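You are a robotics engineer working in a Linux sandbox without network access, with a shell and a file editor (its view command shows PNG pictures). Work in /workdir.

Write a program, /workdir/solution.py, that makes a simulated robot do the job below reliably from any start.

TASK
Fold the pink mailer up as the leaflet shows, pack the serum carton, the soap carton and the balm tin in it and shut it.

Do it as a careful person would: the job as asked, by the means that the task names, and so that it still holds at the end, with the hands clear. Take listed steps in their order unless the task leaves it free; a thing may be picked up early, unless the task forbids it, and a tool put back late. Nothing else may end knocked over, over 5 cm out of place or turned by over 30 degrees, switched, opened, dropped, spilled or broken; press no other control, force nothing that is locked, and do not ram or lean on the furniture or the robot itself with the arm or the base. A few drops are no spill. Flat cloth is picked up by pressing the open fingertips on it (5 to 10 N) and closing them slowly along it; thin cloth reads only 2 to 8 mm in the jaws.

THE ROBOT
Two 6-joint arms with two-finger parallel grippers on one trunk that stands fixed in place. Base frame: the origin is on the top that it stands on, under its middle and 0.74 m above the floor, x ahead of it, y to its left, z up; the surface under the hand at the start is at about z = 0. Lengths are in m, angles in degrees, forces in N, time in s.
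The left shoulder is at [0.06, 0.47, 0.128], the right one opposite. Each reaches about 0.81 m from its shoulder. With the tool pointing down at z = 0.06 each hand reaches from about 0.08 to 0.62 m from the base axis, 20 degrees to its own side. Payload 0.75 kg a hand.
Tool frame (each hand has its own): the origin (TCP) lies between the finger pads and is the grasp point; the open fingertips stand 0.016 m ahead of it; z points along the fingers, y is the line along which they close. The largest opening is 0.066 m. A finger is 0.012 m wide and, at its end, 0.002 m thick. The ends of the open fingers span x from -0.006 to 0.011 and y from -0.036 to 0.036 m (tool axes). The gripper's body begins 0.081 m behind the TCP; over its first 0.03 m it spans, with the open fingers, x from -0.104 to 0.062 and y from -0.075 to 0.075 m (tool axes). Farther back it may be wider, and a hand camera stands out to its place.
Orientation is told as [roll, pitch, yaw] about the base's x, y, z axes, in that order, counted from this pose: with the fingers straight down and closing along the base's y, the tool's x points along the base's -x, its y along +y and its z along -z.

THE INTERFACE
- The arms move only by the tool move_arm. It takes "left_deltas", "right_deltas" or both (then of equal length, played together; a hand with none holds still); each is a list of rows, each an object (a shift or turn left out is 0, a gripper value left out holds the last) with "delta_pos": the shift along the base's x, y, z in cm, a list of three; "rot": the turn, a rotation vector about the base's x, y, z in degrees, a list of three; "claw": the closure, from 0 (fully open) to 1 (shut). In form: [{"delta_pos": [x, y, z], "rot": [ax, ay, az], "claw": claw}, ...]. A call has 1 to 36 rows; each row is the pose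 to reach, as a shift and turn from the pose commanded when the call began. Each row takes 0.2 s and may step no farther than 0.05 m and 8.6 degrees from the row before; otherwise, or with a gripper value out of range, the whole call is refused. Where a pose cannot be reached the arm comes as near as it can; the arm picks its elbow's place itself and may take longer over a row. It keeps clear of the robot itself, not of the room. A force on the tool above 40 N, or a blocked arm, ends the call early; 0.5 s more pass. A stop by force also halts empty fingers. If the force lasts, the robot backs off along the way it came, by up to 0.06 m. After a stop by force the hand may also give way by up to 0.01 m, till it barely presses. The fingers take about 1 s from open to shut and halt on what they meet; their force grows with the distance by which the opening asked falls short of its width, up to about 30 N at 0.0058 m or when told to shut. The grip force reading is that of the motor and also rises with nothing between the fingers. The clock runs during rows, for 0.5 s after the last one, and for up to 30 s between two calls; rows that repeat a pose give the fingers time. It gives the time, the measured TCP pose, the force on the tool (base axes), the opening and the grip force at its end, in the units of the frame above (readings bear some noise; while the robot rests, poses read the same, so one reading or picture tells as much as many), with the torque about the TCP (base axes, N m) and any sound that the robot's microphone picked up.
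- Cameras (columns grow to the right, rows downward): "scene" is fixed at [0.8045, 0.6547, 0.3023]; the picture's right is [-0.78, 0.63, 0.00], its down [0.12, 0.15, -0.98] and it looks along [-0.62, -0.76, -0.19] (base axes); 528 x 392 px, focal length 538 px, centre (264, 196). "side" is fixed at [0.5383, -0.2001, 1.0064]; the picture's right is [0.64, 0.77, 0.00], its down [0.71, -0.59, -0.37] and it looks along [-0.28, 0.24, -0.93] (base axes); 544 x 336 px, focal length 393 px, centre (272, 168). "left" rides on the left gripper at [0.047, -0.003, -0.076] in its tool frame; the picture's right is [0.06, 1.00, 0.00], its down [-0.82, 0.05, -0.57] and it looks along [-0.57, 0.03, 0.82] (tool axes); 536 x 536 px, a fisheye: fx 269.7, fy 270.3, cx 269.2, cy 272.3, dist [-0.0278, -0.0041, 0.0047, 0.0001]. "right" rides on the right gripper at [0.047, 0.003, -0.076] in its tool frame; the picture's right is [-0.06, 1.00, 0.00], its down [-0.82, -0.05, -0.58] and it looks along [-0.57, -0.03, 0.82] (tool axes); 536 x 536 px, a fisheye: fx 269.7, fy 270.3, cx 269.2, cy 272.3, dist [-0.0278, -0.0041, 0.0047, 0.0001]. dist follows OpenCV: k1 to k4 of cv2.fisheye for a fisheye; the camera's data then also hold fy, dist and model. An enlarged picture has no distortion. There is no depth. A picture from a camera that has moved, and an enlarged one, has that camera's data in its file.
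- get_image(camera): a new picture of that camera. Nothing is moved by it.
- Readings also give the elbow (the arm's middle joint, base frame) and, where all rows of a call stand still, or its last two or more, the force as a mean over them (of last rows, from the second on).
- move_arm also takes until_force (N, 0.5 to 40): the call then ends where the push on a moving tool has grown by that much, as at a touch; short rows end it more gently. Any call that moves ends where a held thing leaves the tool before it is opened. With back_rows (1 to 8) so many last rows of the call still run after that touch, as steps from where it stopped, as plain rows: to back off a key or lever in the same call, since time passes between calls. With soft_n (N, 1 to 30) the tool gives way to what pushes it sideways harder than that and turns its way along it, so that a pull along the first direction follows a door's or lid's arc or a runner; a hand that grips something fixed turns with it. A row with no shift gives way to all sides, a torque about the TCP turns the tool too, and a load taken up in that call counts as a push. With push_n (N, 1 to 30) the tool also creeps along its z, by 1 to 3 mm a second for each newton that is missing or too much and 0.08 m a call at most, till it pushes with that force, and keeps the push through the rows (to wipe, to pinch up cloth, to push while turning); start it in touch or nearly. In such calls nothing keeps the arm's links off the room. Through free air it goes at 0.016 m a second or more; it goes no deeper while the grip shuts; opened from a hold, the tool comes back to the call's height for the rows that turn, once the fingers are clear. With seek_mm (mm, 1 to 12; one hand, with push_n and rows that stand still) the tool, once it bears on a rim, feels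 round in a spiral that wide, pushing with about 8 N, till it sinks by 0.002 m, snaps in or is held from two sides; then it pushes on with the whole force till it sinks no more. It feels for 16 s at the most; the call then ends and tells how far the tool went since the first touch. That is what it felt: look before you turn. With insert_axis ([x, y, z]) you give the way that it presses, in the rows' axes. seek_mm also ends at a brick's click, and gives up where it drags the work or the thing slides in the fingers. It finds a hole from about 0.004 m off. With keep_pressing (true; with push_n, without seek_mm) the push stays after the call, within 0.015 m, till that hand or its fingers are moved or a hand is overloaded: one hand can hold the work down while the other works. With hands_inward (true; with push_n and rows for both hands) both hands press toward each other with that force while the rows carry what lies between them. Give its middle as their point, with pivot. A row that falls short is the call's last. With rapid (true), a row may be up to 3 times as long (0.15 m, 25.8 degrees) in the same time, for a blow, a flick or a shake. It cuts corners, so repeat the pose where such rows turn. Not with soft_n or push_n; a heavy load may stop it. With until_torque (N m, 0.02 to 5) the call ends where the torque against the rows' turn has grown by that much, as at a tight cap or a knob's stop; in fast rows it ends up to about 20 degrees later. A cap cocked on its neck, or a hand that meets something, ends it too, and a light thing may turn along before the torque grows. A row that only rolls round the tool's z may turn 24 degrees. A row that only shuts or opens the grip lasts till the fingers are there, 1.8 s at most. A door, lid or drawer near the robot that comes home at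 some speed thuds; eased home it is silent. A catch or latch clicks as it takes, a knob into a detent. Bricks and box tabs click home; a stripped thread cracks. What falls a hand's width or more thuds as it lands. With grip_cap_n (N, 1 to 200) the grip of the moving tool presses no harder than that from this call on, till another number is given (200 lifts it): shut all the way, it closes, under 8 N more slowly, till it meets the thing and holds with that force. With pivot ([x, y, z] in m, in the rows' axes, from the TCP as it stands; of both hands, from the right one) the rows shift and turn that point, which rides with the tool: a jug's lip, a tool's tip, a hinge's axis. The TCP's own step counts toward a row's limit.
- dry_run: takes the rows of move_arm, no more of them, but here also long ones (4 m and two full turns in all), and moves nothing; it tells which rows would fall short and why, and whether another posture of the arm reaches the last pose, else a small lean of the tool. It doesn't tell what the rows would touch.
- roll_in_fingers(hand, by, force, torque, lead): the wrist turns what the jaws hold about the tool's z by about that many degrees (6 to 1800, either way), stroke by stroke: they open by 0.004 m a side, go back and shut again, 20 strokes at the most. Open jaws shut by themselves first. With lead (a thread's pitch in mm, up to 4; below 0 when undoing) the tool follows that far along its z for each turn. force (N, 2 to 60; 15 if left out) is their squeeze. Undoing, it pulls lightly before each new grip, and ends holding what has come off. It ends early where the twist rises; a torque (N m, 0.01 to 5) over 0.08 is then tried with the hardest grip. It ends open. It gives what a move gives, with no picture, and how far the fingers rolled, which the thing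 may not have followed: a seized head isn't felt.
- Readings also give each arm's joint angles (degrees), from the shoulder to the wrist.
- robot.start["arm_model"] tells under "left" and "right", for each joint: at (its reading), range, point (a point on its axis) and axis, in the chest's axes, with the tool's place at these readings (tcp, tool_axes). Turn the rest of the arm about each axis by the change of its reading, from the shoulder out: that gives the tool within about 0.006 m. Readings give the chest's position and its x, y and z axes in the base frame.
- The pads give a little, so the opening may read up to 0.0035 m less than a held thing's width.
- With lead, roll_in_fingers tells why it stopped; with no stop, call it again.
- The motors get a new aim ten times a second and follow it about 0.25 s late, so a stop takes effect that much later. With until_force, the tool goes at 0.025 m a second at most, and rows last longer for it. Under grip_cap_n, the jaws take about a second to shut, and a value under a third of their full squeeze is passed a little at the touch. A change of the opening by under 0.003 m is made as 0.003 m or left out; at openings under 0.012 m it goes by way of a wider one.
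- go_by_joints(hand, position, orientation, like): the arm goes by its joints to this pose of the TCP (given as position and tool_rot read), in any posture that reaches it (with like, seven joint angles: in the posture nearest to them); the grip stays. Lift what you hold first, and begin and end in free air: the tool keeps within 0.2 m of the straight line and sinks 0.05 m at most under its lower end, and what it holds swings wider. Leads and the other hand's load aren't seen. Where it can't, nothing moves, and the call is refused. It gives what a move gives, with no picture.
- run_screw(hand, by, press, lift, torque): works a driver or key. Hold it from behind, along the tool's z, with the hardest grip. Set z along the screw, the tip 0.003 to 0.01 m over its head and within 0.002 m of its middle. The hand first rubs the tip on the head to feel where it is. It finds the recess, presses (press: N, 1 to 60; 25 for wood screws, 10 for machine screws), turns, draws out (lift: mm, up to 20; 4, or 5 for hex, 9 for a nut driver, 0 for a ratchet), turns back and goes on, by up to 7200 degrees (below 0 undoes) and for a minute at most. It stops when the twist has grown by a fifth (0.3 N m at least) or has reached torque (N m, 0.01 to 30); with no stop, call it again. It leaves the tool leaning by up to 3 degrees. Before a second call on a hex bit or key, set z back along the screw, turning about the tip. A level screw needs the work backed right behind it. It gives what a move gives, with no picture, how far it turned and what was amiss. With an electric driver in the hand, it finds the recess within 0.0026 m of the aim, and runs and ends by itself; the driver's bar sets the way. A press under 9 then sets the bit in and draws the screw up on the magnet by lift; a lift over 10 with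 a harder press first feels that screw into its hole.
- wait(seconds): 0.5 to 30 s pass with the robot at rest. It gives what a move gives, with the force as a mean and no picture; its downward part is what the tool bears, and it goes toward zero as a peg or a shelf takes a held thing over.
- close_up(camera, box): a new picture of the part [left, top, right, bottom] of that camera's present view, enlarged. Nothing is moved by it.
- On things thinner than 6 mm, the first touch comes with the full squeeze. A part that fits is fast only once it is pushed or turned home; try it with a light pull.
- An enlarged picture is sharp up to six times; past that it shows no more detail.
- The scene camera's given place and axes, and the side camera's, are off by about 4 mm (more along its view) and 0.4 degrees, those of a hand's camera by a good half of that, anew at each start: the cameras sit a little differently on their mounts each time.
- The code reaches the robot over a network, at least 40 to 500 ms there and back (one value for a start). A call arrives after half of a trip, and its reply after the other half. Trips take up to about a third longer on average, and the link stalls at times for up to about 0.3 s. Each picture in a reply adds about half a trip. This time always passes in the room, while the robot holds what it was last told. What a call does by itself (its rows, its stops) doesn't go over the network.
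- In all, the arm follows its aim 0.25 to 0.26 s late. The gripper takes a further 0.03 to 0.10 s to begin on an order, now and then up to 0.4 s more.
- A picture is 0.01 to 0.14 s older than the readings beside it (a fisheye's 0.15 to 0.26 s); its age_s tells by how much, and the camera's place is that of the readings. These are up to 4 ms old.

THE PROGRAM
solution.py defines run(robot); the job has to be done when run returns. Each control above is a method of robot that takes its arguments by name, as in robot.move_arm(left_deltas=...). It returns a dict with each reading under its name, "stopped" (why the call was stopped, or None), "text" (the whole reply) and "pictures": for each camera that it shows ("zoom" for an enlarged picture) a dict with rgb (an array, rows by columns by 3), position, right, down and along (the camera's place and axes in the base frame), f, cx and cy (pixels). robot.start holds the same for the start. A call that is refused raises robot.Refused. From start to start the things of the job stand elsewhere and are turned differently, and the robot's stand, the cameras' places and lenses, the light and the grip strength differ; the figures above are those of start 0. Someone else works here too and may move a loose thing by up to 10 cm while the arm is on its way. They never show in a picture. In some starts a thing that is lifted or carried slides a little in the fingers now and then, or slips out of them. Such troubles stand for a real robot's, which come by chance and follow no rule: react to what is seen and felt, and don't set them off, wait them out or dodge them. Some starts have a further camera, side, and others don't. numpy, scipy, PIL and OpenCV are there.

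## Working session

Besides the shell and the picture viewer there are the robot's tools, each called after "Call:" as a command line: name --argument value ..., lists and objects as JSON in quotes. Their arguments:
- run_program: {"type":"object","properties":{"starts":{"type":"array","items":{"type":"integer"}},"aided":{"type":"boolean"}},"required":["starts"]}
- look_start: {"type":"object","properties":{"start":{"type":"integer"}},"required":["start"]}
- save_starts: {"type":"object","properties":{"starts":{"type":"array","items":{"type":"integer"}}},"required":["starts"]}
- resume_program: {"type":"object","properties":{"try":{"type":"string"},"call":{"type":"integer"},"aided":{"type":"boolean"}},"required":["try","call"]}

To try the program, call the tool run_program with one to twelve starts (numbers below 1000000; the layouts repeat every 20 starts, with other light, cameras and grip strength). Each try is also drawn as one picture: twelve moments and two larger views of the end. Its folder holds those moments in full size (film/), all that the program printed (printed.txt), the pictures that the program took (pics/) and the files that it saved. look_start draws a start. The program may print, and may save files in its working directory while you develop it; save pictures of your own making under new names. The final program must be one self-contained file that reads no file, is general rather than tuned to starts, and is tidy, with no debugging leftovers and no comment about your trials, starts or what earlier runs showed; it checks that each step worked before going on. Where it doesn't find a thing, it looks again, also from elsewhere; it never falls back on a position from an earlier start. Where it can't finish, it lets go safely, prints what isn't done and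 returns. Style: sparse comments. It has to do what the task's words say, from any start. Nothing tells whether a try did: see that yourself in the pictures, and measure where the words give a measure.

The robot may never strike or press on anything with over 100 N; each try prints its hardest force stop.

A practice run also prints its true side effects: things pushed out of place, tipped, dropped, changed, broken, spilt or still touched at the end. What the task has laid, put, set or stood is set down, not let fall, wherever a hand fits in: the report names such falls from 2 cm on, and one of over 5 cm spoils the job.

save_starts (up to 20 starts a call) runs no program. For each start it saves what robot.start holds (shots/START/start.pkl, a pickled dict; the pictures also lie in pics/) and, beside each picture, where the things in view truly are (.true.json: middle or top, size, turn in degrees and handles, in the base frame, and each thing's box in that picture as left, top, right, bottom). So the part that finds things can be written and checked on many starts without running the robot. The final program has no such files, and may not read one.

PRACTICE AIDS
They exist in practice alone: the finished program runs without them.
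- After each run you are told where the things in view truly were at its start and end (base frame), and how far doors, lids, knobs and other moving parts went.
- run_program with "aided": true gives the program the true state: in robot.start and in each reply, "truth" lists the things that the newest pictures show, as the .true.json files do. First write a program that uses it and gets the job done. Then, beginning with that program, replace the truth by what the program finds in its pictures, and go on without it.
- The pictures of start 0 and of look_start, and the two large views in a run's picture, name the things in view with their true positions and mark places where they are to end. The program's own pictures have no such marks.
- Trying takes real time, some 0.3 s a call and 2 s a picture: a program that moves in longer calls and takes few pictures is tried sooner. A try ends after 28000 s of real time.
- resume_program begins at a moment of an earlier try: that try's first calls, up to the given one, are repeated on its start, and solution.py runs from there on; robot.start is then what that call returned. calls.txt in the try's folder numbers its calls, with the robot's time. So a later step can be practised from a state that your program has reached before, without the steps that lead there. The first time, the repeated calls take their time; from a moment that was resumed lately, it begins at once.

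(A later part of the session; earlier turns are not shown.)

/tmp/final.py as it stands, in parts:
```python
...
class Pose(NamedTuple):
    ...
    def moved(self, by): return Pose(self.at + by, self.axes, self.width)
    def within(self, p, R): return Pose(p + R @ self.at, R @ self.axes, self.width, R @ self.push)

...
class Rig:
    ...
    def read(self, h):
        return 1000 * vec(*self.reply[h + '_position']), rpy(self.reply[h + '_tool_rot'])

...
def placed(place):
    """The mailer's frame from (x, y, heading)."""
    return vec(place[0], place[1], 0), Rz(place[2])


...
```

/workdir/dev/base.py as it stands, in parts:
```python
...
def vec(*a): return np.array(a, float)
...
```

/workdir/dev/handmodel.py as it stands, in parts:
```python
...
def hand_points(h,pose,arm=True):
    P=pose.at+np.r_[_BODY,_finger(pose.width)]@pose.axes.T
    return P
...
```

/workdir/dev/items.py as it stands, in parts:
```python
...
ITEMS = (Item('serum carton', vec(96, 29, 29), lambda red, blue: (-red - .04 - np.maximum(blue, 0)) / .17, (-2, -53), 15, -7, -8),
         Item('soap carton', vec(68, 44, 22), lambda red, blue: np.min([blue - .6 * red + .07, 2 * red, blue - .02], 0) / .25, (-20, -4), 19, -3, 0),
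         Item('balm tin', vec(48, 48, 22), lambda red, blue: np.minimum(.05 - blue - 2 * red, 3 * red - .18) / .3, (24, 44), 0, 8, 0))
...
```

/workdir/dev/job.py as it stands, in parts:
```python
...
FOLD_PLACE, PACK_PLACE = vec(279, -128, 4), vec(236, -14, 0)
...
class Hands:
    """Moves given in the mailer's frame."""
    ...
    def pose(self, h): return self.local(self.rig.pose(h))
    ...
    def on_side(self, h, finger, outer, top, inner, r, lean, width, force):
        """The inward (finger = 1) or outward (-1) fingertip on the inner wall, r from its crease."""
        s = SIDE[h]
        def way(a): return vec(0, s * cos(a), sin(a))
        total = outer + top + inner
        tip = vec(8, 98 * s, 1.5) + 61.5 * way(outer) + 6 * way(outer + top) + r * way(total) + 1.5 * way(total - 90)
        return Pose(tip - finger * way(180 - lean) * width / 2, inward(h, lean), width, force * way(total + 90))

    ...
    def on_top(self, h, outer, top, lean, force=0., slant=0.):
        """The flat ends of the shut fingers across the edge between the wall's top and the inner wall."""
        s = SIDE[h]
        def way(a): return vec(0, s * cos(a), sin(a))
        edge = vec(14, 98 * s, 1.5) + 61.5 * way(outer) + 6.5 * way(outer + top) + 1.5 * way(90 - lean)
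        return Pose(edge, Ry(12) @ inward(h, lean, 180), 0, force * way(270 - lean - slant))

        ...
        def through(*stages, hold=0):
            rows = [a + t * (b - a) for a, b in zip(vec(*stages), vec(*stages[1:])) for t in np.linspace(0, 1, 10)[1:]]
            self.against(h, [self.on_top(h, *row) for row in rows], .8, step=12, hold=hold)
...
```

```bash
cd /workdir && cat dev/sim.py dev/base.py dev/model.py dev/handmodel.py dev/devx.py dev/story.py; cat dev/rig.py
```

```text
# offline dry run of solution.py against an ideal robot: catches exceptions, reach and hand-to-hand clearance
import sys,pickle,os,io,contextlib
os.makedirs('/tmp/dry',exist_ok=True); os.chdir('/tmp/dry')
exec(compile(open('/workdir/solution.py').read(),'/workdir/solution.py','exec'))
exec(open('/workdir/dev/handmodel.py').read())
start=pickle.load(open('/workdir/runs/023_start4/log.pkl','rb'))[0][2]; D.dry_place=eval(os.environ.get('PLACE','279,-128,4'))
if 'STATES' in globals(): STATES=STATES[:1]; STATE=STATES[0]
OVER=True; WHERE=[]
class Ideal:
    class Refused(Exception): pass
    def __init__(s):
        s.plan={}; s.done=0; s.start=start; s.n=0; s.t=0; s.rig=None; s.key=None; s.tree=None
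        s.cmd={h:(1000*vec(*start[h+'_position']),rpy(start[h+'_tool_rot'])) for h in HANDS}; s.w={h:66. for h in HANDS}
        if 'STATE' in globals():
            s.cmd={h:STATE['arms'][h]['sent'][:2] for h in HANDS}; s.w={h:STATE['arms'][h]['sent'][2] for h in HANDS}; s.start=s.reply()
    def reply(s):
        r=dict(start,t=s.t,stopped=None,text='')
        for h in HANDS:
            p,R=s.cmd[h]
            if s.rig:
                q=ik(h,p,R); a=s.rig.arms[h]; sag,band=droop(h,q,a.aim.push); p,R=fk(h,q+sag-a.way*band*.9-a.trim)
            r[h+'_position']=list(p/1000); r[h+'_tool_rot']=list(Rotation.from_matrix(R@DOWN).as_euler('xyz',degrees=True)); r[h+'_grip_width']=s.w[h]/1000
        return r
    def move_arm(s,left_deltas=None,right_deltas=None,**k):
        s.n+=1; base=dict(s.cmd); worst=(99,0); near={}; low={}; items={}
        job=JOB[0] if JOB else None; key=job and (tuple(job.angles.items()),tuple(job.place))
        if job and key!=s.key: s.key=key; X,s.names=panel_points(job.angles,job.place); s.tree=cKDTree(X) if len(X) else None
        for i in range(len(left_deltas or right_deltas)):
            for h,d in (('left',left_deltas),('right',right_deltas)):
                if d: s.cmd[h]=(base[h][0]+10*vec(*d[i]['delta_pos']),rv(d[i]['rot'])@base[h][1]); s.w[h]=66*(1-d[i]['claw'])
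            s.t+=.2
            true={}
            for h in HANDS:
                q=ik(h,*s.cmd[h]); a=s.rig.arms[h]; push=(s.plan[h][s.done+i].push if h in s.plan and s.done+i<len(s.plan[h]) else a.aim.push)
                true[h]=fk(h,q+droop(h,q,push)[0]+a.offset); true[h]=(true[h][0]-a.low*UP,true[h][1])
            worst=min(worst,(clearance({h:Pose(p+R@TIP,R,s.w[h]) for h,(p,R) in true.items()}),i))
            for h,(p,R) in true.items():
                P=hand_points(h,Pose(p+R@TIP,R,s.w[h])); body=((P-p-R@TIP)@R[:,2]<-70)
                m=(P[:,1]>138)&(P[:,0]>160)&(P[:,0]<385)
                if m.any() and 'pack' not in WHERE and D.step[:6] not in('fold_t','fold_w','shut'): items[h]=min(items.get(h,99),P[m,2].min())
                low[h]=min(low.get(h,99),P[body,2].min())
                if s.tree is not None and (left_deltas if h=='left' else right_deltas):
                    d,k=s.tree.query(P,distance_upper_bound=30); a=d.argmin()
                    if d[a]<near.get(h,(5,))[0]: near[h]=(d[a],sname(s.names[k[a]]),i,(P[a]-p-R@TIP)@R)
        s.done+=i+1
        for h,v in near.items(): print('!',s.n,'/'.join(WHERE[-3:]),h,'%.0f from %s row %d at'%v[:3],v[3].round(),file=sys.stderr)
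        for h,v in low.items():
            if v<8: print('!',s.n,'/'.join(WHERE[-3:]),h,'body at z %.0f'%v,file=sys.stderr)
        for h,v in items.items():
            if v<48: print('!',s.n,'/'.join(WHERE[-3:]),h,'over the items at z %.0f'%v,file=sys.stderr)
        s.t+=.5
        if worst[0]<15: print('!',s.n,'/'.join(WHERE[-3:]),'hands clear by %.0f at row %d'%worst,file=sys.stderr)
        return s.reply()
    def go_by_joints(s,hand,position,orientation): s.n+=1; s.cmd[hand]=(1000*vec(*position),rpy(orientation)); return s.reply()
    def wait(s,seconds): s.n+=1; s.t+=seconds; return s.reply()
    def get_image(s,camera): s.n+=1; return s.reply()
    def close_up(s,camera,box): s.n+=1; r=s.reply(); r['pictures']={'zoom':r['pictures'][camera]}; return r
_i=Rig.__init__
def _init(self,robot): _i(self,robot); robot.rig=self
Rig.__init__=_init
JOB=[]
_h=Hands.__init__
def _hinit(self,*a): _h(self,*a); JOB[:]=[self]
Hands.__init__=_hinit
_g=Rig.go
def _go(self,step=25.,turn=6.,hold=0,lead=.9,**paths):
    self.robot.plan=divided(paths,{h:self.arms[h].aim for h in paths},step,turn); self.robot.done=0
    r=_g(self,step,turn,hold,lead,**paths); self.robot.plan={}; return r
Rig.go=_go
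DRY=True
_c=Rig.call
def _cc(self,name,**a):
    WHERE[:]=[f.name for f in traceback.extract_stack() if f.filename.endswith('solution.py') and f.name not in('<lambda>','send','go','<module>','run','dev_run','until','against','do','_chunked','_dropping')][0:]
    return _c(self,name,**a)
Rig.call=_cc
R=Ideal()
with contextlib.redirect_stdout(io.StringIO()): run(R)
print('\ndry ok',R.n,'calls',round(R.t),'s')
import contextlib
import re
from typing import NamedTuple
import cv2
import numpy as np
from scipy import ndimage as ndi
from scipy.optimize import least_squares
from scipy.spatial.transform import Rotation

HANDS = ('left', 'right')
SIDE = {'left': 1, 'right': -1}
DOWN = np.diag([-1., 1., -1.])
UP = np.array([0., 0., 1.])


def vec(*a): return np.array(a, float)
def unit(v): return v / np.linalg.norm(v)
def sin(a): return np.sin(np.radians(a))
def cos(a): return np.cos(np.radians(a))
def atan(y, x): return np.degrees(np.arctan2(y, x))
def wrap(a): return (a + 180) % 360 - 180
def rv(v): return cv2.Rodrigues(np.radians(np.array(v, float)))[0]
def vr(R): return np.degrees(Rotation.from_matrix(R).as_rotvec())
def Rx(a): return np.array([[1, 0, 0], [0, cos(a), -sin(a)], [0, sin(a), cos(a)]])
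def Ry(a): return np.array([[cos(a), 0, sin(a)], [0, 1, 0], [-sin(a), 0, cos(a)]])
def Rz(a): return np.array([[cos(a), -sin(a), 0], [sin(a), cos(a), 0], [0, 0, 1]])
def rpy(a): return Rz(a[2]) @ Ry(a[1]) @ Rx(a[0]) @ DOWN


def ori(heading, lean, spin=0):
    """Fingers leaning from straight down toward heading; with no spin they close level."""
    return Rz(heading) @ Ry(-lean) @ Rz(spin) @ DOWN


# ---------------------------------------------------------------- the mailer
# Its frame: the middle of its floor, u toward the front wall, v to the left of that, z up.

CARD = 3.


def both_sides(points): return vec(*points, *[(u, -v) for u, v in points[::-1]])


def blank():
    """Panels by name: (parent, hinge point, hinge axis, outline on the flat blank). The floor can tip up about the back crease."""
    ear = vec((62.3, 94.5), (62.3, 146.3), (66.3, 150.3), (102.4, 150.3), (115.6, 125.8), (118.2, 94.5))
    wing = vec((-122.8, 87.8), (-123.6, 94.6), (-126.4, 102.6), (-133.2, 112.6), (-142, 120.6), (-154, 128.6),
               (-171.6, 138.8), (-209.6, 138.8), (-227.2, 87.8))
    inner = both_sides([(165.5, 56.4), (225.2, 53.6), (225.2, 42.4), (228, 40.6), (228, 21.8), (225.2, 20)])[:, ::-1]
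    panels = {
        'floor': (None, (-59, 0), (0, -1), both_sides([(59, 98), (-59, 98)])),
        'front': ('floor', (59, 0), (0, -1), both_sides([(109.6, 2), (114.5, 9), (120.3, 10.7), (120.3, 95), (59, 95)])),
        'back': (None, (-59, 0), (0, 1), both_sides([(-59, 95), (-119.7, 95)])),
        'lid': ('back', (-119.7, 0), (0, 1), both_sides([(-119.7, 87.8), (-234, 87.8)])),
        'tuck': ('lid', (-234, 0), (0, 1),
                 both_sides([(-234, 82.4), (-269, 82.4), (-277, 81), (-283.3, 76.5), (-287.7, 70), (-289.2, 62)]))}
    for s in (1, -1):
        panels['front ear', s] = 'front', (0, 94.5 * s), (s, 0), ear * [1, s]
        panels['back ear', s] = 'back', (0, 94.5 * s), (s, 0), ear * [-1, s]
        panels['outer', s] = 'floor', (0, 98 * s), (s, 0), both_sides([(98 * s, 60.4), (159.5 * s, 60.4)])[:, ::-1]
        panels['top', s] = ('outer', s), (0, 159.5 * s), (s, 0), both_sides([(159.5 * s, 56.6), (165.5 * s, 56.4)])[:, ::-1]
        panels['inner', s] = ('top', s), (0, 165.5 * s), (s, 0), inner * [1, s]
        panels['wing', s] = 'lid', (0, 87.8 * s), (s, 0), wing * [1, s]
    return panels


PANELS = blank()
HINGES = {name: (vec(*point, CARD / 2), vec(*axis, 0)) for name, (_, point, axis, _) in PANELS.items()}


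def placed(place):
    """The mailer's frame from (x, y, heading)."""
    return vec(place[0], place[1], 0), Rz(place[2])


def frames(angles, base=(np.zeros(3), np.eye(3))):
    out = {None: base}
    for name, (parent, *_) in PANELS.items():
        (p, R), (hinge, axis) = out[parent], HINGES[name]
        turn = rv(axis * angles.get(name, 0.))
        out[name] = p + R @ (hinge - turn @ hinge), R @ turn
    return out


from scipy.spatial import cKDTree
def _box(x0,x1,y0,y1,z0,z1,st=8):
    g=[np.linspace(a,b,max(2,int(abs(b-a)/st)+1)) for a,b in ((x0,x1),(y0,y1),(z0,z1))]
    P=np.stack(np.meshgrid(*g,indexing='ij'),-1); m=np.ones(P.shape[:3],bool); m[1:-1,1:-1,1:-1]=False
    return P[m]
_BODY=np.r_[_box(-33,33,-75,75,-112,-88),_box(15,58,-11,11,-104,-80),_box(-125,-72,-25,25,-148,-97),_box(-72,-30,-15,15,-150,-125),_box(-32,32,-32,32,-245,-112,12)]
def _finger(w):
    out=[]
    for z in np.arange(0,-89,-4.):
        x0,x1=-np.interp(-z,[0,58],[5,31]),np.interp(-z,[0,58],[5,24]); y0=w/2+np.interp(-z,[0,58],[0,5.5]); y1=w/2+np.interp(-z,[0,45],[2,24])
        out+=[(x,y*s,z) for x in np.linspace(x0,x1,4) for y in (y0,y1) for s in (1,-1)]
    return np.array(out)
def hand_points(h,pose,arm=True):
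    P=pose.at+np.r_[_BODY,_finger(pose.width)]@pose.axes.T
    return P
def clearance(poses):
    if np.linalg.norm(poses['left'].at-poses['right'].at)>380: return 99
    return cKDTree(hand_points('left',poses['left'])).query(hand_points('right',poses['right']),distance_upper_bound=99)[0].min()

def panel_points(angles,place,least=8):
    F=frames(angles,placed(place)); out=[]; names=[]
    for n,v in PANELS.items():
        P=v[3]; g=np.stack(np.meshgrid(np.arange(P[:,0].min(),P[:,0].max()+.1,4),np.arange(P[:,1].min(),P[:,1].max()+.1,4)),-1).reshape(-1,2)
        g=np.array([p for p in g if cv2.pointPolygonTest(P.astype(np.float32),tuple(map(float,p)),True)>-.5]+list(P))
        X=F[n][0]+np.c_[g,np.full(len(g),1.5)]@F[n][1].T; X=X[X[:,2]>least]; out+=list(X); names+=[n]*len(X)
    return np.array(out).reshape(-1,3),names


# ---- dev only
import sys, traceback, pickle, time
np.set_printoptions(suppress=True,linewidth=200,precision=1)
SHORT={'front wall':'front','back wall':'back','lid':'lid'}
for _w,_s in (('left',-1),('right',1)):
    for _a,_b in (('front ear','front ear'),('back ear','back ear'),('outer wall','outer'),('wall top','top'),('inner wall','inner'),('lid wing','wing')): SHORT[_w+' '+_a]=(_b,_s)
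def truth(r): return {t['name'].replace('pink mailer ',''):t for t in r.get('truth',[])}
def tangles(r): return {SHORT.get(k,'tuck' if 'tuck' in k or 'flap' in k else k):t['now'] for k,t in truth(r).items() if 'now' in t}
def sname(k): return k if isinstance(k,str) else ''.join(w[:2] for w in k[0].split())+'+-'[k[1]<0]
def tplace(T):
    c=np.array(T['pink mailer']['centre'])[:2]*1000; a=wrap(2*(T['pink mailer']['yaw']-90))/2
    loc={'front wall':(59,0),'back wall':(-59,0),'left outer wall':(0,-98),'right outer wall':(0,98)}
    A=np.array([(0,0)]+[loc[k] for k in loc if k in T]); B=np.array([c]+[np.array(T[k]['pivot'][:2])*1000 for k in loc if k in T])
    return least_squares(lambda x:np.r_[(A@Rz(x[2])[:2,:2].T+x[:2]-B).ravel(),(x[2]-a)*1.0],[*c,a]).x
DRY=False
class D: chunk={}; log=[]; looks=[]; marks={}; job=None; gauge=np.zeros(3); known={}; rig=None
def packed(view):
    v={k:x for k,x in view.items() if k not in('pink','light','rgb','tint')}; v['png']=cv2.imencode('.png',view['rgb'])[1]; return v
_call0=Rig.call
def _call(self,name,**args):
    reply=_call0(self,name,**args)
    D.known.update(truth(reply)); D.rig=self
    st=[(f.name,f.lineno) for f in traceback.extract_stack()[:-1] if f.filename.endswith('solution.py') and f.name not in('<lambda>','send','_chunked','go','travel','<module>','run')]
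    D.log.append(dict(name=name,stack=st,args={k:(len(v) if 'deltas' in k else v) for k,v in args.items()},reply={k:v for k,v in reply.items() if k not in('pictures','arm_model')},
        aim={h:tuple(a.aim) for h,a in self.arms.items()},pose={h:tuple(self.pose(h)) for h in HANDS},low={h:a.low for h,a in self.arms.items()},place=None if D.job is None else D.job.place.copy()))
    return reply
Rig.call=_call
def state_of(job):
    return dict(t=job.rig.reply['t'],p=job.rig.reply['right_position'],arms={h:dict(vars(a),aim=tuple(a.aim),sent=tuple(a.sent)) for h,a in job.rig.arms.items()},calls=len(D.log)+D.base,gauge=D.gauge,known=dict(D.known),
        job={k:pickle.loads(pickle.dumps(v)) for k,v in vars(job).items() if k not in('rig','shape','taken')},scene_fix=job.rig.scene_fix,heard=job.rig.heard,scene=dict(D.scene,rgb=D.scene['rgb'][...,:0]))
def restore(robot,S):
    rig=Rig(robot); rig.scene_fix=S['scene_fix']; rig.heard=S.get('heard',0); robot.start.setdefault('pictures',{})['scene']=D.scene=S['scene']
    for h,a in S['arms'].items():
        vars(rig.arms[h]).update(a)
        for k in ('aim','sent'): setattr(rig.arms[h],k,Pose(*a[k]))
    job=Job(rig,S['job']['place']); vars(job).update(S['job']); D.gauge=S['gauge']; D.known=dict(S['known']); D.base=S['calls']
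    return job
_camera=Rig.camera; D.views=[]
def _cam(self,picture,name):
    v=_camera(self,picture,name)
    if picture is not D.scene: D.views.append(v)
    return v
Rig.camera=_cam
def recorded(f,tag):
    def g(job,*a):
        D.views=[]; place,angles=job.place.copy(),dict(job.angles); out=f(job,*a)
        fresh={}
        for e in D.log[-len(D.views):]: fresh.update(truth(e['reply']))
        L=dict(tag=tag,call=len(D.log)+D.base,step=D.step,hand=a[0] if tag=='mailer' else 'left',names=a[1:] if tag=='mailer' else (a[0].name,),views=[packed(v) for v in D.views],place=place,angles=angles,truth=dict(D.known),fresh=fresh,gauge=D.gauge,
            poses={k:tuple(job.rig.pose(k)) for k in HANDS},out=(out[0].roll,)+out[1:] if tag=='item' and out else out,fixed=True)
        if tag=='mailer': L.update(fit=job.shape.fit,got=(job.shape.place,job.shape.angles))
        D.looks.append(L); return out
    return g
_send=Rig.send
def _chunked(self,rows,**o):
    names=[f.name for f in traceback.extract_stack()]
    n=max([c for k,c in D.chunk.items() if k in names]+[0])
    if not n or DRY: return _send(self,rows,**o)
    for i in range(0,max(map(len,rows.values())),n): _send(self,{h:r[i:i+n] for h,r in rows.items()},**o)
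Rig.send=_chunked
_travel=Hands.travel; D.drop=None; D.dropped=set()
def _dropping(self,hold=0,**paths):
    if not(D.drop and getattr(self,'holding',None)=='item' and D.step not in D.dropped and len(paths.get('left',[]))==3): return _travel(self,hold,**paths)
    D.dropped.add(D.step); g,a,b=paths['left']; v=D.rng.uniform(*D.drop); t=np.clip((a.at[1]-v)/(a.at[1]-b.at[1]),0,1); self.rig.carrying=False
    print('dev drop',D.step,round(v))
    d=np.linalg.norm(b.at-a.at); t1,t2=min(t+25/d,1),min(t+75/d,1)
    _travel(self,3,left=[g,a,a.toward(b,t),a.toward(b,t1).but(width=OPEN),a.toward(b,t2).but(width=OPEN)]); self.holding=None
    raise Stuck('dev drop')
Hands.travel=_dropping
def dry_spot(job,item):
    return item,vec({'b':341,'so':268}.get(item.name[0],268 if item.name[1]=='o' else 198),225,9),Rz(float(__import__('os').environ.get('YAW',90)))
def dev_run(robot,first=None,last=None,chunk={},flat=False,drop=None,seed=0):
    D.drop=drop; D.rng=np.random.default_rng(seed+int(1e4*sum(map(abs,robot.start['left_wrist_force']+robot.start['right_position']))))
    D.chunk=chunk; D.base=0; D.step='calibrate'; D.known.update(truth(robot.start)); job=None; D.scene=robot.start.get('pictures',{}).get('scene')
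    if DRY: _seat=Job.seat_side; Job.seat_side=lambda j,h,s:(_seat(j,h,s),setattr(j.rig,'heard',2))
    if DRY: Job.measure=lambda *a:True; Job.spot=dry_spot; Job.gripping=lambda *a:None; Job.slide_of=lambda *a:np.zeros(3); Job.rate_in_box=lambda *a:1
    else: Job.measure=recorded(Job.measure,'mailer'); Job.spot=recorded(Job.spot,'item'); Job.slide_of=recorded(Job.slide_of,'held'); Job.rate_in_box=recorded(Job.rate_in_box,'stowed')
    try:
        if first and not flat: job=restore(robot,min(STATES,key=lambda S:abs(S.get('t',0)-robot.start['t'])+1000*abs(vec(*S.get('p',[0,0,0]))-robot.start['right_position']).sum()))
        elif DRY: rig=Rig(robot); [rig.jump(h,PARK[h]) for h in HANDS]; job=Job(rig,vec(*D.dry_place))
        else:
            rig=Rig(robot); job=Job(rig,calibrate(rig))
            if 'pink mailer' in D.known: D.gauge=job.place-tplace(D.known)
        D.job=job
        S=list(job.stages()); names=[s[0].__name__+('_'+getattr(s[1],'name',s[1]).split()[0] if s[1] else '') for s in S]
        if flat:
            job.place=vec(250,10,0); job.angles={('outer',1):90}; Job.measure=lambda *a:True; Job.see=lambda j,h,*a:j.rise(h,135)
        elif not first: job.see('right')
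        for name,stage in list(zip(names,S))[names.index(first) if first else 0:names.index(last)+1 if last else None]:
            D.step=name; D.marks[name]=state_of(job)
            if DRY: print('\n==',name,file=sys.stderr)
            try: job.do(*stage)
            except Stuck as e:
                if not(drop and name[:4]=='pack') or DRY: raise
                print('STUCK in',name,e); job.let_go()
        print('DONE',D.step); D.marks['end']=state_of(job)
    except Stuck as e:
        print('STUCK in',D.step,e)
        if DRY: raise
    finally:
        if not DRY: pickle.dump(dict(log=D.log,looks=D.looks,marks=D.marks,base=D.base,gauge=D.gauge),open('dev.pkl','wb'))
exec(open('/workdir/dev/h.py').read())
for pat in sys.argv[1:]:
    d=dev(pat); print('=====',pat,'gauge',d['gauge'])
    marks=sorted((S['calls'],n) for n,S in d['marks'].items())
    for (a,n),(b,_) in zip(marks,marks[1:]+[(d['base']+len(d['log']),'')]):
        E=d['log'][a-d['base']:b-d['base']]
        ev=[]
        for i,e in enumerate(E,a+1):
            r=e['reply']; st=[f for f,_ in e['stack'] if f not in('dev_run','_call','against','do')]
            if 'click' in r['text']: ev.append('%d:CLICK%d(%s)'%(i,r['text'].count('click'),st[-1]))
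            if r.get('stopped'): ev.append('%d:STOP(%s,%s)'%(i,'/'.join(st[-2:]),r['stopped'][8:45]))
            if 'let_go' in st and 'LETGO' not in ev[-1:]: ev.append('LETGO')
        out=[]
        for L in d['looks']:
            if L['tag']=='mailer' and a<L['call']<=b:
                F=tangles({'truth':L['fresh'].values()}); pl=tplace(L['fresh'] if 'pink mailer' in L['fresh'] else L['truth'])+L['gauge']
                e=L['got'][0]-pl; s=''
                for nm in L['names']:
                    for k in guesses(nm)[0]: s+=' %s %.0f/%s'%(sname(k),L['got'][1].get(k,0),'%.0f'%F[k] if k in F else '?')
                if s or L['fit']<.8 or abs(e*[1,1,2]).max()>3: out.append('%d f%.2f%s%s'%(L['call'],L['fit'],' e%s'%e if abs(e*[1,1,2]).max()>3 else '',s))
        print('%-22s %3d'%(n,a),' | '.join(out),' '.join(ev))
class Arm:
    def __init__(self, name):
        self.name = name
        self.offset = np.zeros(6)   # true joint angles less their readings
        self.mount = np.zeros(6)    # the hand camera's shift and turn on its mount
        self.way = np.zeros(6)      # which way each joint last moved, -1 to 1
        self.trim = np.zeros(6)
        self.low = 0.               # how much lower than reckoned its fingertips are
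        self.sent = self.aim = None
        self.lost = False           # after a stop, the commanded pose is known only roughly


class Rig:
    """Moves both fingertip points to true poses, making up for joint offsets, sag and friction."""

    def __init__(self, robot):
        self.robot, self.reply = robot, robot.start
        self.arms = {h: Arm(h) for h in HANDS}
        self.carrying, self.heard = False, 0
        self.scene_fix = np.zeros(6)    # how the scene camera sits on its mount
        for h in HANDS:
            self.resync(h)

    def call(self, name, **args):
        try:
            reply = getattr(self.robot, name)(**args)
        except self.robot.Refused as refusal:
            self.give_up(str(refusal))
        if 'left_position' in reply:
            self.reply = reply
        self.heard += reply['text'].count('click')
        return reply

    def read(self, h):
        return 1000 * vec(*self.reply[h + '_position']), rpy(self.reply[h + '_tool_rot'])

    def joints(self, h): return ik(h, *self.read(h))
    def width(self, h): return 1000 * self.reply[h + '_grip_width']
    def force(self, h): return vec(*self.reply[h + '_wrist_force'])

    def pose(self, h):
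        p, R = fk(h, self.joints(h) + self.arms[h].offset)
        return Pose(p + R @ TIP - self.arms[h].low * UP, R, self.width(h))

    def wanted(self, h, to): return ik(h, *to.moved(self.arms[h].low * UP).tool) - self.arms[h].offset

    def halted(self, h, width):
        """After a stop, the commanded pose is the measured one raised by most of the arm's sag."""
        q = self.joints(h)
        return Pose(*fk(h, q - .8 * droop(h, q)[0]), width)

    def resync(self, h):
        arm = self.arms[h]
        width = arm.aim.width if arm.aim else OPEN
        arm.sent, arm.aim, arm.trim = self.halted(h, width), self.pose(h).but(width=width), np.zeros(6)

    def give_up(self, why):
        for h, arm in self.arms.items():
            self.resync(h)
            arm.lost = True
        raise Stuck(why)

    def jump(self, h, to):
        """Goes through free air by the joints, which also makes the commanded pose known."""
        arm = self.arms[h]
        at, turn = fk(h, self.wanted(h, to))
        angles = Rotation.from_matrix(turn @ DOWN).as_euler('xyz', degrees=True)
        self.call('go_by_joints', hand=h, position=(at / 1000).tolist(), orientation=angles.tolist())
        arm.sent, arm.aim = Pose(at, turn, arm.aim.width), Pose(to.at, to.axes, arm.aim.width)
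        arm.trim, arm.lost = np.zeros(6), False

    def send(self, rows, **options):
        """Plays the commanded poses; goes on where card merely slipped from between the fingers."""
        while rows:
            rows = divided(rows, {h: self.arms[h].sent for h in rows}, 48, 8.4)
            deltas, done = {}, min(36, *map(len, rows.values()))
            for h, poses in rows.items():
                p0, R0 = self.arms[h].sent[:2]
                deltas[h + '_deltas'] = [{'delta_pos': ((to.at - p0) / 10).tolist(), 'rot': vr(to.axes @ R0.T).tolist(),
                                          'claw': float(np.clip(1 - to.width / OPEN, 0, 1))} for to in poses[:done]]
                self.arms[h].sent = poses[done - 1]
            reply = self.call('move_arm', **deltas, **options)
            if reply['stopped'] or re.search('measured one|out of reach', reply['text']):
                slipped = re.search(r'row (\d+) .*left the tool', reply['stopped'] or '')
                if self.carrying or not slipped:
                    self.give_up(reply['stopped'] or 'a hand fell short of its aim')
                count, done = max(map(len, rows.values())), max(min(int(slipped[1]), done) - 1, 0)
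                for h, arm in self.arms.items():
                    rows.setdefault(h, [arm.sent] * count)
                    arm.sent, arm.lost = self.halted(h, rows[h][done].width), True
            rows = {h: poses[done:] for h, poses in rows.items() if poses[done:]}

    def go(self, step=25., turn=6., hold=0, lead=.9, **paths):
        """The hands pass the poses of their paths together; lead is the share of the joints' friction made up for."""
        rows, steps = {}, divided(paths, {h: self.arms[h].aim for h in paths}, step, turn)
        for h, poses in {h: [reachable(h, to) for to in poses] for h, poses in steps.items()}.items():
            arm, last, rows[h] = self.arms[h], self.joints(h), []
            still = all(np.allclose(to.at, arm.aim.at) and np.allclose(to.axes, arm.aim.axes) for to in poses)
            for to in poses:
                q = self.wanted(h, to)
                if not still:
                    arm.way, last = np.clip(arm.way + (q - last) / .12, -1, 1), q
                rows[h].append(self.command(h, to, lead))
            rows[h] += rows[h][-1:] * hold
            arm.aim = poses[-1]
        self.send(rows)

    def command(self, h, to, lead=.9):
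        arm, q = self.arms[h], self.wanted(h, to)
        sag, band = droop(h, q, to.push)
        return Pose(*fk(h, q - sag + arm.way * band * lead + arm.trim), to.width)

    def travel(self, step=35., hold=0, **paths):
        """Like go, but the hands turn the way round that their joints allow."""
        for h in paths:
            if self.arms[h].lost:
                self.jump(h, reachable(h, self.pose(h).moved(10 * UP)))
        fine, now = {h: [] for h in paths}, {h: self.arms[h].aim for h in paths}
        for i in range(max(map(len, paths.values()))):
            to = {h: path[min(i, len(path) - 1)] for h, path in paths.items()}
            ends = {h: [ik(h, *pose.tool) for pose in (now[h], to[h])] for h in paths}
            n = max(max(np.linalg.norm(to[h].at - now[h].at) / step, abs(b - a).max() / 7) for h, (a, b) in ends.items())
            for h, (a, b) in ends.items():
                for t in np.linspace(0, 1, int(n) + 2)[1:]:
                    pose = now[h].toward(to[h], t)
                    fine[h].append(pose.but(axes=fk(h, a + t * (b - a))[1]) if abs(a - b)[[3, 5]].max() > 60 else pose)
            now = to
        for h in paths:
            self.arms[h].trim = np.zeros(6)
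        self.go(step=45, turn=8, hold=hold, **fine)

    def limit_grip(self, h, force=200): self.send({h: [self.arms[h].sent] * 2}, grip_cap_n=force)
    def miss(self, h): return self.pose(h).at - self.arms[h].aim.at

    def settle(self, *hands, tolerance=.8, tries=3):
        """Works the last few millimetres off in free air."""
        for _ in range(tries):
            rows = {}
            for h in hands:
                arm = self.arms[h]
                if np.linalg.norm(self.miss(h)) > tolerance:
                    error = self.wanted(h, arm.aim) - self.joints(h)
                    error[abs(error) < [.04, .04, .05, .15, .1, .5]] = 0
                    onward = error * arm.way > .8 * abs(error)
                    arm.trim = np.clip(arm.trim + error * np.where(onward, 1, .4), -1, 1)
                    arm.way = np.where(error != 0, np.sign(error), arm.way)
                    rows[h] = [self.command(h, arm.aim)]
            if rows:
                self.send(rows)

    def camera(self, picture, name):
        """The picture with its camera's calibrated place in mm, and how far off that may still be."""
        axes = Rotation.from_matrix(np.c_[picture['right'], picture['down'], picture['along']]).as_matrix()
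        view = dict(picture, name=name, position=1000 * picture['position'], axes=axes, doubt=np.repeat([.7, .15], 3))
        if name not in HANDS:
            return dict(shifted(view, self.scene_fix), doubt=np.repeat([1, .12], 3))
        p, R = self.read(name)
        view['joints'] = self.joints(name)
        view['seat'] = R.T @ (view['position'] - p), R.T @ axes
        view['position'], view['axes'] = seated(view, self.arms[name].offset, self.arms[name].mount)
        return view

    def look(self, name):
        return develop(self.camera(self.call('get_image', camera=name)['pictures'][name], name))

    def zoom(self, centre, half):
        """The scene camera's enlarged picture of what lies this far round a point."""
        view = self.camera(self.robot.start['pictures']['scene'], 'scene')
        size = vec(*view['rgb'].shape[1::-1])
        reach = size * np.clip(half * view['f'] / ((centre - view['position']) @ view['axes'][:, 2]) / size[1], 1 / 12, 1 / 2)
        middle = np.clip(project(view, centre), reach, size - reach)
        reply = self.call('close_up', camera='scene', box=[*map(float, middle - reach), *map(float, middle + reach)])
        return develop(self.camera(reply['pictures']['zoom'], 'scene'))


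def seated(view, offset, mount):
    p, R = fk(view['name'], view['joints'] + offset)
    return p + R @ (view['seat'][0] + mount[:3]), R @ rv(mount[3:]) @ view['seat'][1]
```

```bash
cd /workdir && ./mk "" && python3 dev/sim.py 2>&1 | grep -A14 -E "== crease_side"; diff /tmp/dev_bak_077/job.py dev/job.py
```

```text
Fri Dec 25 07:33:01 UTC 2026
== crease_side_left
! 100 crease_side/raise_side left over the items at z 21
! 101 crease_side/raise_side/along_side left 1 from in+ row 2 at [ 13.  22. -24.]
! 101 crease_side/raise_side/along_side left over the items at z 31
! 104 crease_top/travel/travel left over the items at z 42
! 105 crease_side/crease_top left over the items at z 35
! 106 crease_side/crease_top/through left over the items at z 38
! 107 crease_side/crease_top/through left over the items at z 46
! 109 crease_side/crease_top/through left over the items at z 44

== close_side_left
! 117 close_side/hold_back_wall/raise_back_wall right 1 from baea- row 0 at [-7.  4. -4.]
! 118 close_side/hold_back_wall/raise_back_wall right 0 from baea- row 1 at [-7.  4. -4.]
! 121 close_side/roll_side left 1 from in+ row 3 at [-12. -35. -16.]
! 122 close_side/roll_side left 1 from ou+ row 1 at [-12.  35. -16.]
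--
== crease_side_right
! 173 crease_side/raise_side/along_side left 1 from ou+ row 0 at [ 2.  0. -4.]
! 173 crease_side/raise_side/along_side right 1 from in- row 3 at [ -5. -23.  -0.]
! 174 crease_side/raise_side/along_side left 1 from ou+ row 0 at [ 2.  0. -4.]
! 178 crease_side/crease_top/through left 1 from ou+ row 0 at [ 2.  0. -4.]
! 179 crease_side/crease_top/through left 1 from ou+ row 10 at [  9.   1. -12.]
! 180 crease_side/crease_top/through left 1 from ou+ row 0 at [  9.   1. -12.]
! 181 crease_side/crease_top/through left 1 from ou+ row 17 at [ 2.  0. -4.]

== close_side_right
! 186 close_side/roll_side right 0 from in- row 2 at [-2. 29. -4.]
! 187 close_side/roll_side right 1 from ou- row 0 at [ -4. -33. -12.]
! 188 close_side/roll_side right 2 from in- row 1 at [-21. -47. -36.]
! 189 close_side/roll_side/along_side left 1 from ou+ row 7 at [ 2.  0. -4.]
! 189 close_side/roll_side/along_side right 1 from in- row 0 at [ 18. -49. -40.]
178,179c178,179
<         """Gets a finger under the lifted inner wall and pushes it up until the outer wall stands."""
<         start = 0, 0, 9, 66, 35, 40, 0
---
>         """Gets a finger under the lifted inner wall and pushes it up, ever nearer its crease, until the outer wall stands."""
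>         start, up = (0, 0, 9, 66, 35, 40, 0), (90, 8, 28, 24, 35, OPEN)
182,183c182,194
<         self.along_side(h, -1, start, (0, 0, 11, 42, 35, 40, 0), (0, 10, 25, 42, 35, 40, 2.5), (90, 10, 25, 42, 35, 40, 2.5))
<         self.along_side(h, -1, (90, 10, 25, 42, 35, 40, 0), (25, 5, 20, 42, 35, OPEN, 0))
---
>         self.along_side(h, -1, start, (0, 0, 11, 42, 35, 40, 0), (0, 10, 25, 38, 35, 44, 2.5), (40, 8, 28, 26, 35, 58, 3), (*up, 3))
>         self.along_side(h, -1, (*up, 0), (25, 5, 20, 30, 35, OPEN, 0))
>         self.leave_raised(h)
> 
>     def leave_raised(self, h):
>         self.go(**{h: [self.aim(h).moved(vec(0, 25 * SIDE[h], 35)), self.aim(h).moved(vec(0, 50 * SIDE[h], 70))]})
> 
>     def on_top(self, h, outer, top, lean, force=0., slant=0.):
>         """The flat ends of the shut fingers across the edge between the wall's top and the inner wall."""
>         s = SIDE[h]
>         def way(a): return vec(0, s * cos(a), sin(a))
>         edge = vec(14, 98 * s, 1.5) + 61.5 * way(outer) + 6.5 * way(outer + top) + 1.5 * way(90 - lean)
>         return Pose(edge, Ry(12) @ inward(h, lean, 180), 0, force * way(270 - lean - slant))
186,188c197,203
<         """Pushes so near the wall's two creases that the outer one has to give."""
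<         def at(outer, top, inner, force, lean=35): return outer, top, inner, 7.5, lean, OPEN, force
<         self.go(step=10, **{h: [self.on_side(h, -1, *at(25, 5, 20, 0))]})
---
>         """Irons the wall's narrow top over, which leaves the crease beyond it as it is."""
>         def through(*stages, hold=0):
>             rows = [a + t * (b - a) for a, b in zip(vec(*stages), vec(*stages[1:])) for t in np.linspace(0, 1, 10)[1:]]
>             self.against(h, [self.on_top(h, *row) for row in rows], .8, step=12, hold=hold)
>         start, up, over = (28, 0, 35, 0, 0), (90, 0, 50, 3, 20), (90, 95, -3, 22, 14)
>         self.travel(**{h: [self.on_top(h, *start).moved(vec(0, 45 * SIDE[h], 80)), self.on_top(h, *start).moved(vec(0, 25 * SIDE[h], 10))]})
>         self.go(step=10, **{h: [self.on_top(h, *start)]})
190,194c205,209
<         self.along_side(h, -1, at(25, 5, 20, 0), at(90, 5, 20, 3))
<         self.along_side(h, -1, at(90, 5, 20, 3), at(90, 10, 25, 13), at(90, 50, 25, 14))
<         self.along_side(h, -1, at(90, 50, 25, 14), at(90, 100, 25, 16, 20), hold=12)
<         self.along_side(h, -1, at(90, 100, 25, 16, 20), at(88, 60, 20, 2), at(32, 48, 15, 0))
<         self.go(**{h: [self.aim(h).moved(vec(0, 25 * SIDE[h], 45)), self.aim(h).moved(vec(0, 60 * SIDE[h], 70))]})
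---
>         through(start, up)
>         through(up, (90, 20, 50, 14, 4), (90, 65, 22, 20, 8))
>         through((90, 65, 22, 20, 8), over, hold=10)
>         through(over, (88, 58, 25, 3, 10), (30, 50, 35, 0, 0))
>         self.leave_raised(h)
225c240
<     def seat_side(self, s):
---
>     def seat_side(self, h, s):
227,232c242,247
<         def at(z, force=0.): return Pose(vec(14, 91 * s, z), Ry(12) @ inward('right', 8 * s, 180), 0, -force * UP)
<         self.travel(right=[at(125), at(90)])
<         self.go(step=5, right=[at(72)])
<         self.rig.settle('right')
<         self.go(step=3, hold=2, right=[at(65, f) for f in (0, 5, 10, 15, 20)])
<         self.go(right=[at(66), at(90)])
---
>         def at(z, force=0.): return Pose(vec(14, 91 * s, z), Ry(12) @ inward(h, -8 * s * SIDE[h], 180), 0, -force * UP)
>         self.travel(**{h: [at(125), at(90)]})
>         self.go(step=5, **{h: [at(72)]})
>         self.rig.settle(h)
>         self.go(step=3, hold=2, **{h: [at(65, f) for f in (0, 5, 10, 15, 20)]})
>         self.go(**{h: [at(66), at(90)]})
```

```bash
cd /workdir && cat > /tmp/cl.py <<'E'
exec(open('/workdir/dev/h.py').read())
exec(open('/workdir/dev/handmodel.py').read())
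H=Hands(None,FOLD_PLACE)
def rep(name,pose):
    w=pose.within(*placed(FOLD_PLACE)); P=hand_points('left',w); m=(P[:,0]>160)&(P[:,0]<385)
    print(name,' '.join('y>%d: z %.0f'%(y,P[m&(P[:,1]>y),2].min()) if (m&(P[:,1]>y)).any() else '-' for y in (120,138,160,180,200)))
for a in [(0,0,9,66,35,40,0),(0,10,25,38,35,44,2.5),(25,5,20,30,35,66,0)]: rep('raise %s'%(a,),H.on_side('left',-1,*a))
for a in [(28,0,35),(50,0,40),(70,0,45),(90,0,50),(90,20,50),(30,50,35),(28,0,20),(28,0,10),(45,0,30),(90,0,45),(90,0,40)]: rep('top %s'%(a,),H.on_top('left',*a))
rep('top approach',H.on_top('left',28,0,35).moved(vec(0,25,10)))
print([(i.name,i.size) for i in ITEMS])
E
python3 /tmp/cl.py; cat dev/h.py dev/tools.py
```

```text
raise (0, 0, 9, 66, 35, 40, 0) y>120: z 18 y>138: z 29 y>160: z 49 y>180: z 51 y>200: z 51
raise (0, 10, 25, 38, 35, 44, 2.5) y>120: z 52 y>138: z 65 y>160: z 65 y>180: z 169 y>200: z 198
raise (25, 5, 20, 30, 35, 66, 0) y>120: z 101 y>138: z 101 y>160: z 214 y>180: z 244 -
top (28, 0, 35) y>120: z 37 y>138: z 37 y>160: z 37 y>180: z 37 y>200: z 51
top (50, 0, 40) y>120: z 44 y>138: z 44 y>160: z 44 y>180: z 50 y>200: z 75
top (70, 0, 45) y>120: z 42 y>138: z 42 y>160: z 54 y>180: z 71 -
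top (90, 0, 50) y>120: z 33 y>138: z 43 y>160: z 59 y>180: z 194 -
top (90, 20, 50) y>120: z 32 y>138: z 43 y>160: z 64 y>180: z 193 -
top (30, 50, 35) y>120: z 42 y>138: z 42 y>160: z 42 y>180: z 42 y>200: z 63
top (28, 0, 20) y>120: z 77 y>138: z 77 y>160: z 77 y>180: z 77 y>200: z 124
top (28, 0, 10) y>120: z 102 y>138: z 102 y>160: z 102 y>180: z 143 -
top (45, 0, 30) y>120: z 67 y>138: z 67 y>160: z 67 y>180: z 74 y>200: z 110
top (90, 0, 45) y>120: z 46 y>138: z 58 y>160: z 75 - -
top (90, 0, 40) y>120: z 60 y>138: z 72 y>160: z 98 - -
top approach y>120: z 47 y>138: z 47 y>160: z 47 y>180: z 47 y>200: z 47
[('serum carton', array([96., 29., 29.])), ('soap carton', array([68., 44., 22.])), ('balm tin', array([48., 48., 22.]))]
exec(open('/workdir/dev/tools.py').read().replace("os.path.abspath(__file__)","'/workdir/dev/tools.py'"))
exec(open('/workdir/dev/handmodel.py').read())
import sys,glob,json,os
from PIL import Image, ImageDraw
_d=os.path.dirname(os.path.abspath(__file__))
for _f in open(_d+'/LIB').read().split(): exec(compile(open(_d+'/'+_f).read(),_f,'exec'))
sys.path.insert(0,_d+'/..')
from sheet import sheet
SLOTS = [vec((18.4, 89.7), (43.6, 89.7), (43.6, 94.5), (18.4, 94.5)) * [a, b] for a in (1, -1) for b in (1, -1)]
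def rundir(pat): return sorted(glob.glob('/workdir/runs/'+pat))[-1]
def load(pat,f='log.pkl'): return pickle.load(open(rundir(pat)+'/'+f,'rb'))
def dense(P,step=4.):
    out=[]
    for a,b in zip(P,np.roll(P,-1,0)):
        n=max(1,int(np.linalg.norm(b-a)/step)); out+=[a+(b-a)*k/n for k in range(n)]
    return np.array(out)
def overlay(c,place,q={},scale=1,gain=1.0):
    im=cv2.resize(np.clip(c['rgb']*gain,0,255).astype(np.uint8),None,fx=scale,fy=scale,interpolation=cv2.INTER_CUBIC)
    F=frames(q,placed(place))
    for n,P in [(n,v[3]) for n,v in PANELS.items()]+[('floor',s) for s in SLOTS]:
        P=dense(P); X=F[n][0]+np.c_[P,np.full(len(P),CARD/2)]@F[n][1].T
        uv=project(c,X)*scale-0.5
        if np.abs(uv).max()<5000: cv2.polylines(im,[np.round(uv*16).astype(np.int32)],True,(0,255,0),1,cv2.LINE_AA,4)
    return im
class Fake:
    def __init__(s,start): s.start=start
def zooms(pat,cols=4,scale=.75,gain=1.5,kind='zoom',pick=None):
    fs=[f for f in sorted(glob.glob(rundir(pat)+'/pics/*'+kind+'.png')) if '/000_' not in f]
    if pick is not None: fs=[fs[i] for i in pick]
    sheet([np.clip(np.array(Image.open(f))[...,:3]*gain,0,255).astype(np.uint8) for f in fs],min(cols,len(fs)),'/workdir/v/a.png',scale,[os.path.basename(f)[:-4] for f in fs])
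def dev(pat): return load(pat,'dev.pkl')
def trace(pat,a=0,b=9999,hands=HANDS,only=None,full=False):
    d=dev(pat) if isinstance(pat,str) else pat; last={}; pl=None; n=len(d['log'])
    if a<0: a+=n+d['base']+1
    for i,e in enumerate(d['log'],d['base']+1):
        r=e['reply']; T=truth(r); st='/'.join(f for f,_ in e['stack'] if f not in('dev_run','_call','until','against','do','t_measure','gather','look','zoom'))
        show=a<=i<=b and (only is None or only in st)
        if 'pink mailer' in T: pl=tplace(T)+d['gauge']
        A=tangles(r); ch={k:v for k,v in A.items() if abs(v-last.get(k,0))>1.5}; last.update(ch)
        if e['name'] in('get_image','close_up'):
            if show and (ch or e['name']=='close_up' and e['args']['camera']=='scene'): print(i,'   see',pl,' '.join('%s=%.0f'%(sname(k),v) for k,v in ch.items()))
            continue
        if not show: continue
        out='%d %s:%d'%(i,st[-44:],e['stack'][-1][1] if e['stack'] else 0); p,R=placed(e['place'] if e['place'] is not None else [0,0,0])
        for h in hands:
            if h+'_deltas' in e['args'] or full or r.get('stopped'):
                at=R.T@(e['pose'][h][0]-p); aim=R.T@(e['aim'][h][0]-p); f=R.T@vec(*r[h+'_wrist_force']); push=R.T@e['aim'][h][3]
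                out+=' |%s %s d%s F%s P%s w%.1f'%(h[0].upper(),at.round().astype(int),(at-aim),f.round().astype(int),push.round().astype(int),1000*r[h+'_grip_width'])
        if pl is not None and e['place'] is not None and abs((pl-e['place'])*[1,1,2]).max()>2.5: out+=' M%s'%(pl-e['place'])
        if ch: out+=' '+' '.join('%s=%.0f'%(sname(k),v) for k,v in ch.items())
        if r.get('stopped'): out+=' STOP '+r['stopped'][:60]
        if 'click' in r['text']: out+=' CLICK%d'%r['text'].count('click')
        print(re.sub(r'\[ +','[',re.sub(' +',' ',out)))
def unpack(v):
    v=dict(v); v['rgb']=cv2.imdecode(v.pop('png'),1); return v
```

```bash
cd /workdir && python3 - <<'E'
s=open('dev/job.py').read()
s=s.replace("start, up, over = (28, 0, 35, 0, 0), (90, 0, 50, 3, 20), (90, 95, -3, 22, 14)","start, up, over = (32, 0, 27, 0, 0), (90, 0, 45, 3, 20), (90, 95, -3, 22, 14)")
s=s.replace("through(up, (90, 20, 50, 14, 4), (90, 65, 22, 20, 8))","through(up, (90, 20, 45, 14, 9), (90, 65, 22, 20, 8))")
s=s.replace("(88, 58, 25, 3, 10), (30, 50, 35, 0, 0))","(88, 58, 25, 3, 10), (30, 50, 27, 0, 0))")
open('dev/job.py','w').write(s)
E
./mk "" && python3 dev/sim.py 2>&1 | grep -A9 -E "== crease_side|dry|Error"; ./mk "first='crease_side_right',last='lock_side_right',chunk={'crease_top':5}" '078_start123 078_start120' crease_side_right
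```

```text
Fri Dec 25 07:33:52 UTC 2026
== crease_side_left
! 100 crease_side/raise_side left over the items at z 21
! 101 crease_side/raise_side/along_side left 1 from in+ row 2 at [ 13.  22. -24.]
! 101 crease_side/raise_side/along_side left over the items at z 31

== close_side_left
! 117 close_side/hold_back_wall/raise_back_wall right 1 from baea- row 0 at [-7.  4. -4.]
! 118 close_side/hold_back_wall/raise_back_wall right 0 from baea- row 1 at [-7.  4. -4.]
! 121 close_side/roll_side left 1 from in+ row 3 at [-12. -35. -16.]
! 122 close_side/roll_side left 1 from ou+ row 1 at [-12.  35. -16.]
--
== crease_side_right
! 173 crease_side/raise_side/along_side left 1 from ou+ row 0 at [ 2.  0. -4.]
! 173 crease_side/raise_side/along_side right 1 from in- row 3 at [ -5. -23.   0.]
! 174 crease_side/raise_side/along_side left 1 from ou+ row 0 at [ 2.  0. -4.]
! 178 crease_side/crease_top/through left 1 from ou+ row 0 at [ 2.  0. -4.]
! 179 crease_side/crease_top/through left 1 from ou+ row 10 at [  9.   1. -12.]
! 180 crease_side/crease_top/through left 1 from ou+ row 0 at [  9.   1. -12.]
! 181 crease_side/crease_top/through left 1 from ou+ row 17 at [ 2.  0. -4.]

== close_side_right
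--
dry ok 297 calls 667 s
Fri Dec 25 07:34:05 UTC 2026/workdir/runs/078_start123 resume at call 328
/workdir/runs/078_start120 resume at call 310
```

Call:
resume_program --try "078_start123" --call 328 --aided true

```text
start 123: the program ran to its end; ended at 759 s after 60 calls; force stops 0; side effects: mailer right side is still touched; mailer right inner is still touched; picture: runs/079_start123/film.png
truly, at the start (base frame, m): pink mailer middle [0.247, -0.126, 0.002], turned 105.0 degrees; serum carton middle [0.191, 0.237, 0.024], turned 98.0 degrees; pink mailer inside top [0.243, -0.127, 0.003], turned 105.0 degrees; soap carton middle [0.26, 0.247, 0.02], turned 91.0 degrees; balm tin middle [0.335, 0.245, 0.02], turned 95.0 degrees; pink mailer front wall middle [0.334, -0.103, 0.002], turned to 0.0 degrees (shut 90.0, open 0.0); pink mailer right front ear middle [0.302, 0.014, 0.002], turned to -0.0 degrees (shut 90.0, open 0.0); order board middle [0.263, 0.243, 0.005], turned 95.0 degrees; pink mailer left front ear middle [0.363, -0.221, 0.002], turned to -0.0 degrees (shut 90.0, open 0.0); pink mailer right outer wall middle [0.215, -0.001, 0.002], turned to -0.0 degrees (shut 90.0, open 0.0); pink mailer right wall top middle [0.206, 0.032, 0.002], turned to 0.0 degrees (shut 90.0, open 0.0); pink mailer left outer wall middle [0.28, -0.251, 0.002], turned to -0.0 degrees (shut 90.0, open 0.0); pink mailer back wall middle [0.16, -0.148, 0.002], turned to -0.0 degrees (shut 90.0, open 0.0); pink mailer right inner wall middle [0.198, 0.064, 0.002], turned to 0.0 degrees (shut 90.0, open 0.0); pink mailer left wall top middle [0.288, -0.283, 0.002], turned to 0.0 degrees (shut 90.0, open 0.0); pink mailer right back ear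 middle [0.131, -0.031, 0.002], turned to 0.0 degrees (shut 90.0, open 0.0)
truly, at the end (base frame, m): pink mailer middle [0.28, -0.131, 0.002], turned 95.0 degrees; serum carton middle [0.191, 0.237, 0.024], turned 98.0 degrees; pink mailer inside top [0.276, -0.132, 0.003], turned 95.0 degrees; soap carton middle [0.26, 0.247, 0.02], turned 91.0 degrees; balm tin middle [0.335, 0.245, 0.02], turned 95.0 degrees; pink mailer right inner wall middle [0.271, -0.04, 0.033], turned to 92.1 degrees (shut 90.0, open 0.0); pink mailer right outer wall middle [0.271, -0.034, 0.032], turned to 90.0 degrees (shut 90.0, open 0.0); pink mailer right wall top middle [0.271, -0.037, 0.063], turned to 88.4 degrees (shut 90.0, open 0.0); pink mailer right front ear middle [0.304, -0.034, 0.031], turned to 89.6 degrees (shut 90.0, open 0.0); pink mailer right back ear middle [0.238, -0.04, 0.031], turned to 89.6 degrees (shut 90.0, open 0.0); pink mailer right lid wing middle [0.208, -0.028, 0.121], turned to -1.2 degrees (shut 90.0, open 0.0); pink mailer front wall middle [0.339, -0.126, 0.032], turned to 89.3 degrees (shut 90.0, open 0.0); pink mailer back wall middle [0.221, -0.137, 0.032], turned to 89.3 degrees (shut 90.0, open 0.0); pink mailer left lid wing middle [0.229, -0.246, 0.121], turned to 0.2 degrees (shut 90.0, open 0.0); pink mailer left wall top middle [0.289, -0.226, 0.062], turned to 94.9 degrees (shut 90.0, open 0.0); pink mailer lid middle [0.219, -0.137, 0.12], turned to -0.4 degrees (shut 90.0, open 0.0)
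truly, parts that move: pink mailer front wall turns from 90 (shut) to 0 (open) degrees: 0 at the start, 0 to 161.2 on the way, 89.3 at the end; pink mailer right front ear turns from 90 (shut) to 0 (open) degrees: -0 at the start, -78.7 to 172 on the way, 89.6 at the end; pink mailer left front ear turns from 90 (shut) to 0 (open) degrees: -0 at the start, -78.7 to 172 on the way, 89.5 at the end; pink mailer right outer wall turns from 90 (shut) to 0 (open) degrees: -0 at the start, -0.1 to 90.4 on the way, 90 at the end; pink mailer right wall top turns from 90 (shut) to 0 (open) degrees: 0 at the start, 0 to 97.9 on the way, 88.4 at the end; pink mailer left outer wall turns from 90 (shut) to 0 (open) degrees: -0 at the start, -0.1 to 91.1 on the way, 89.6 at the end; pink mailer back wall turns from 90 (shut) to 0 (open) degrees: -0 at the start, -0 to 92.3 on the way, 89.3 at the end; pink mailer right inner wall turns from 90 (shut) to 0 (open) degrees: 0 at the start, 0 to 106.8 on the way, 92.1 at the end
DONE lock_side_right
```

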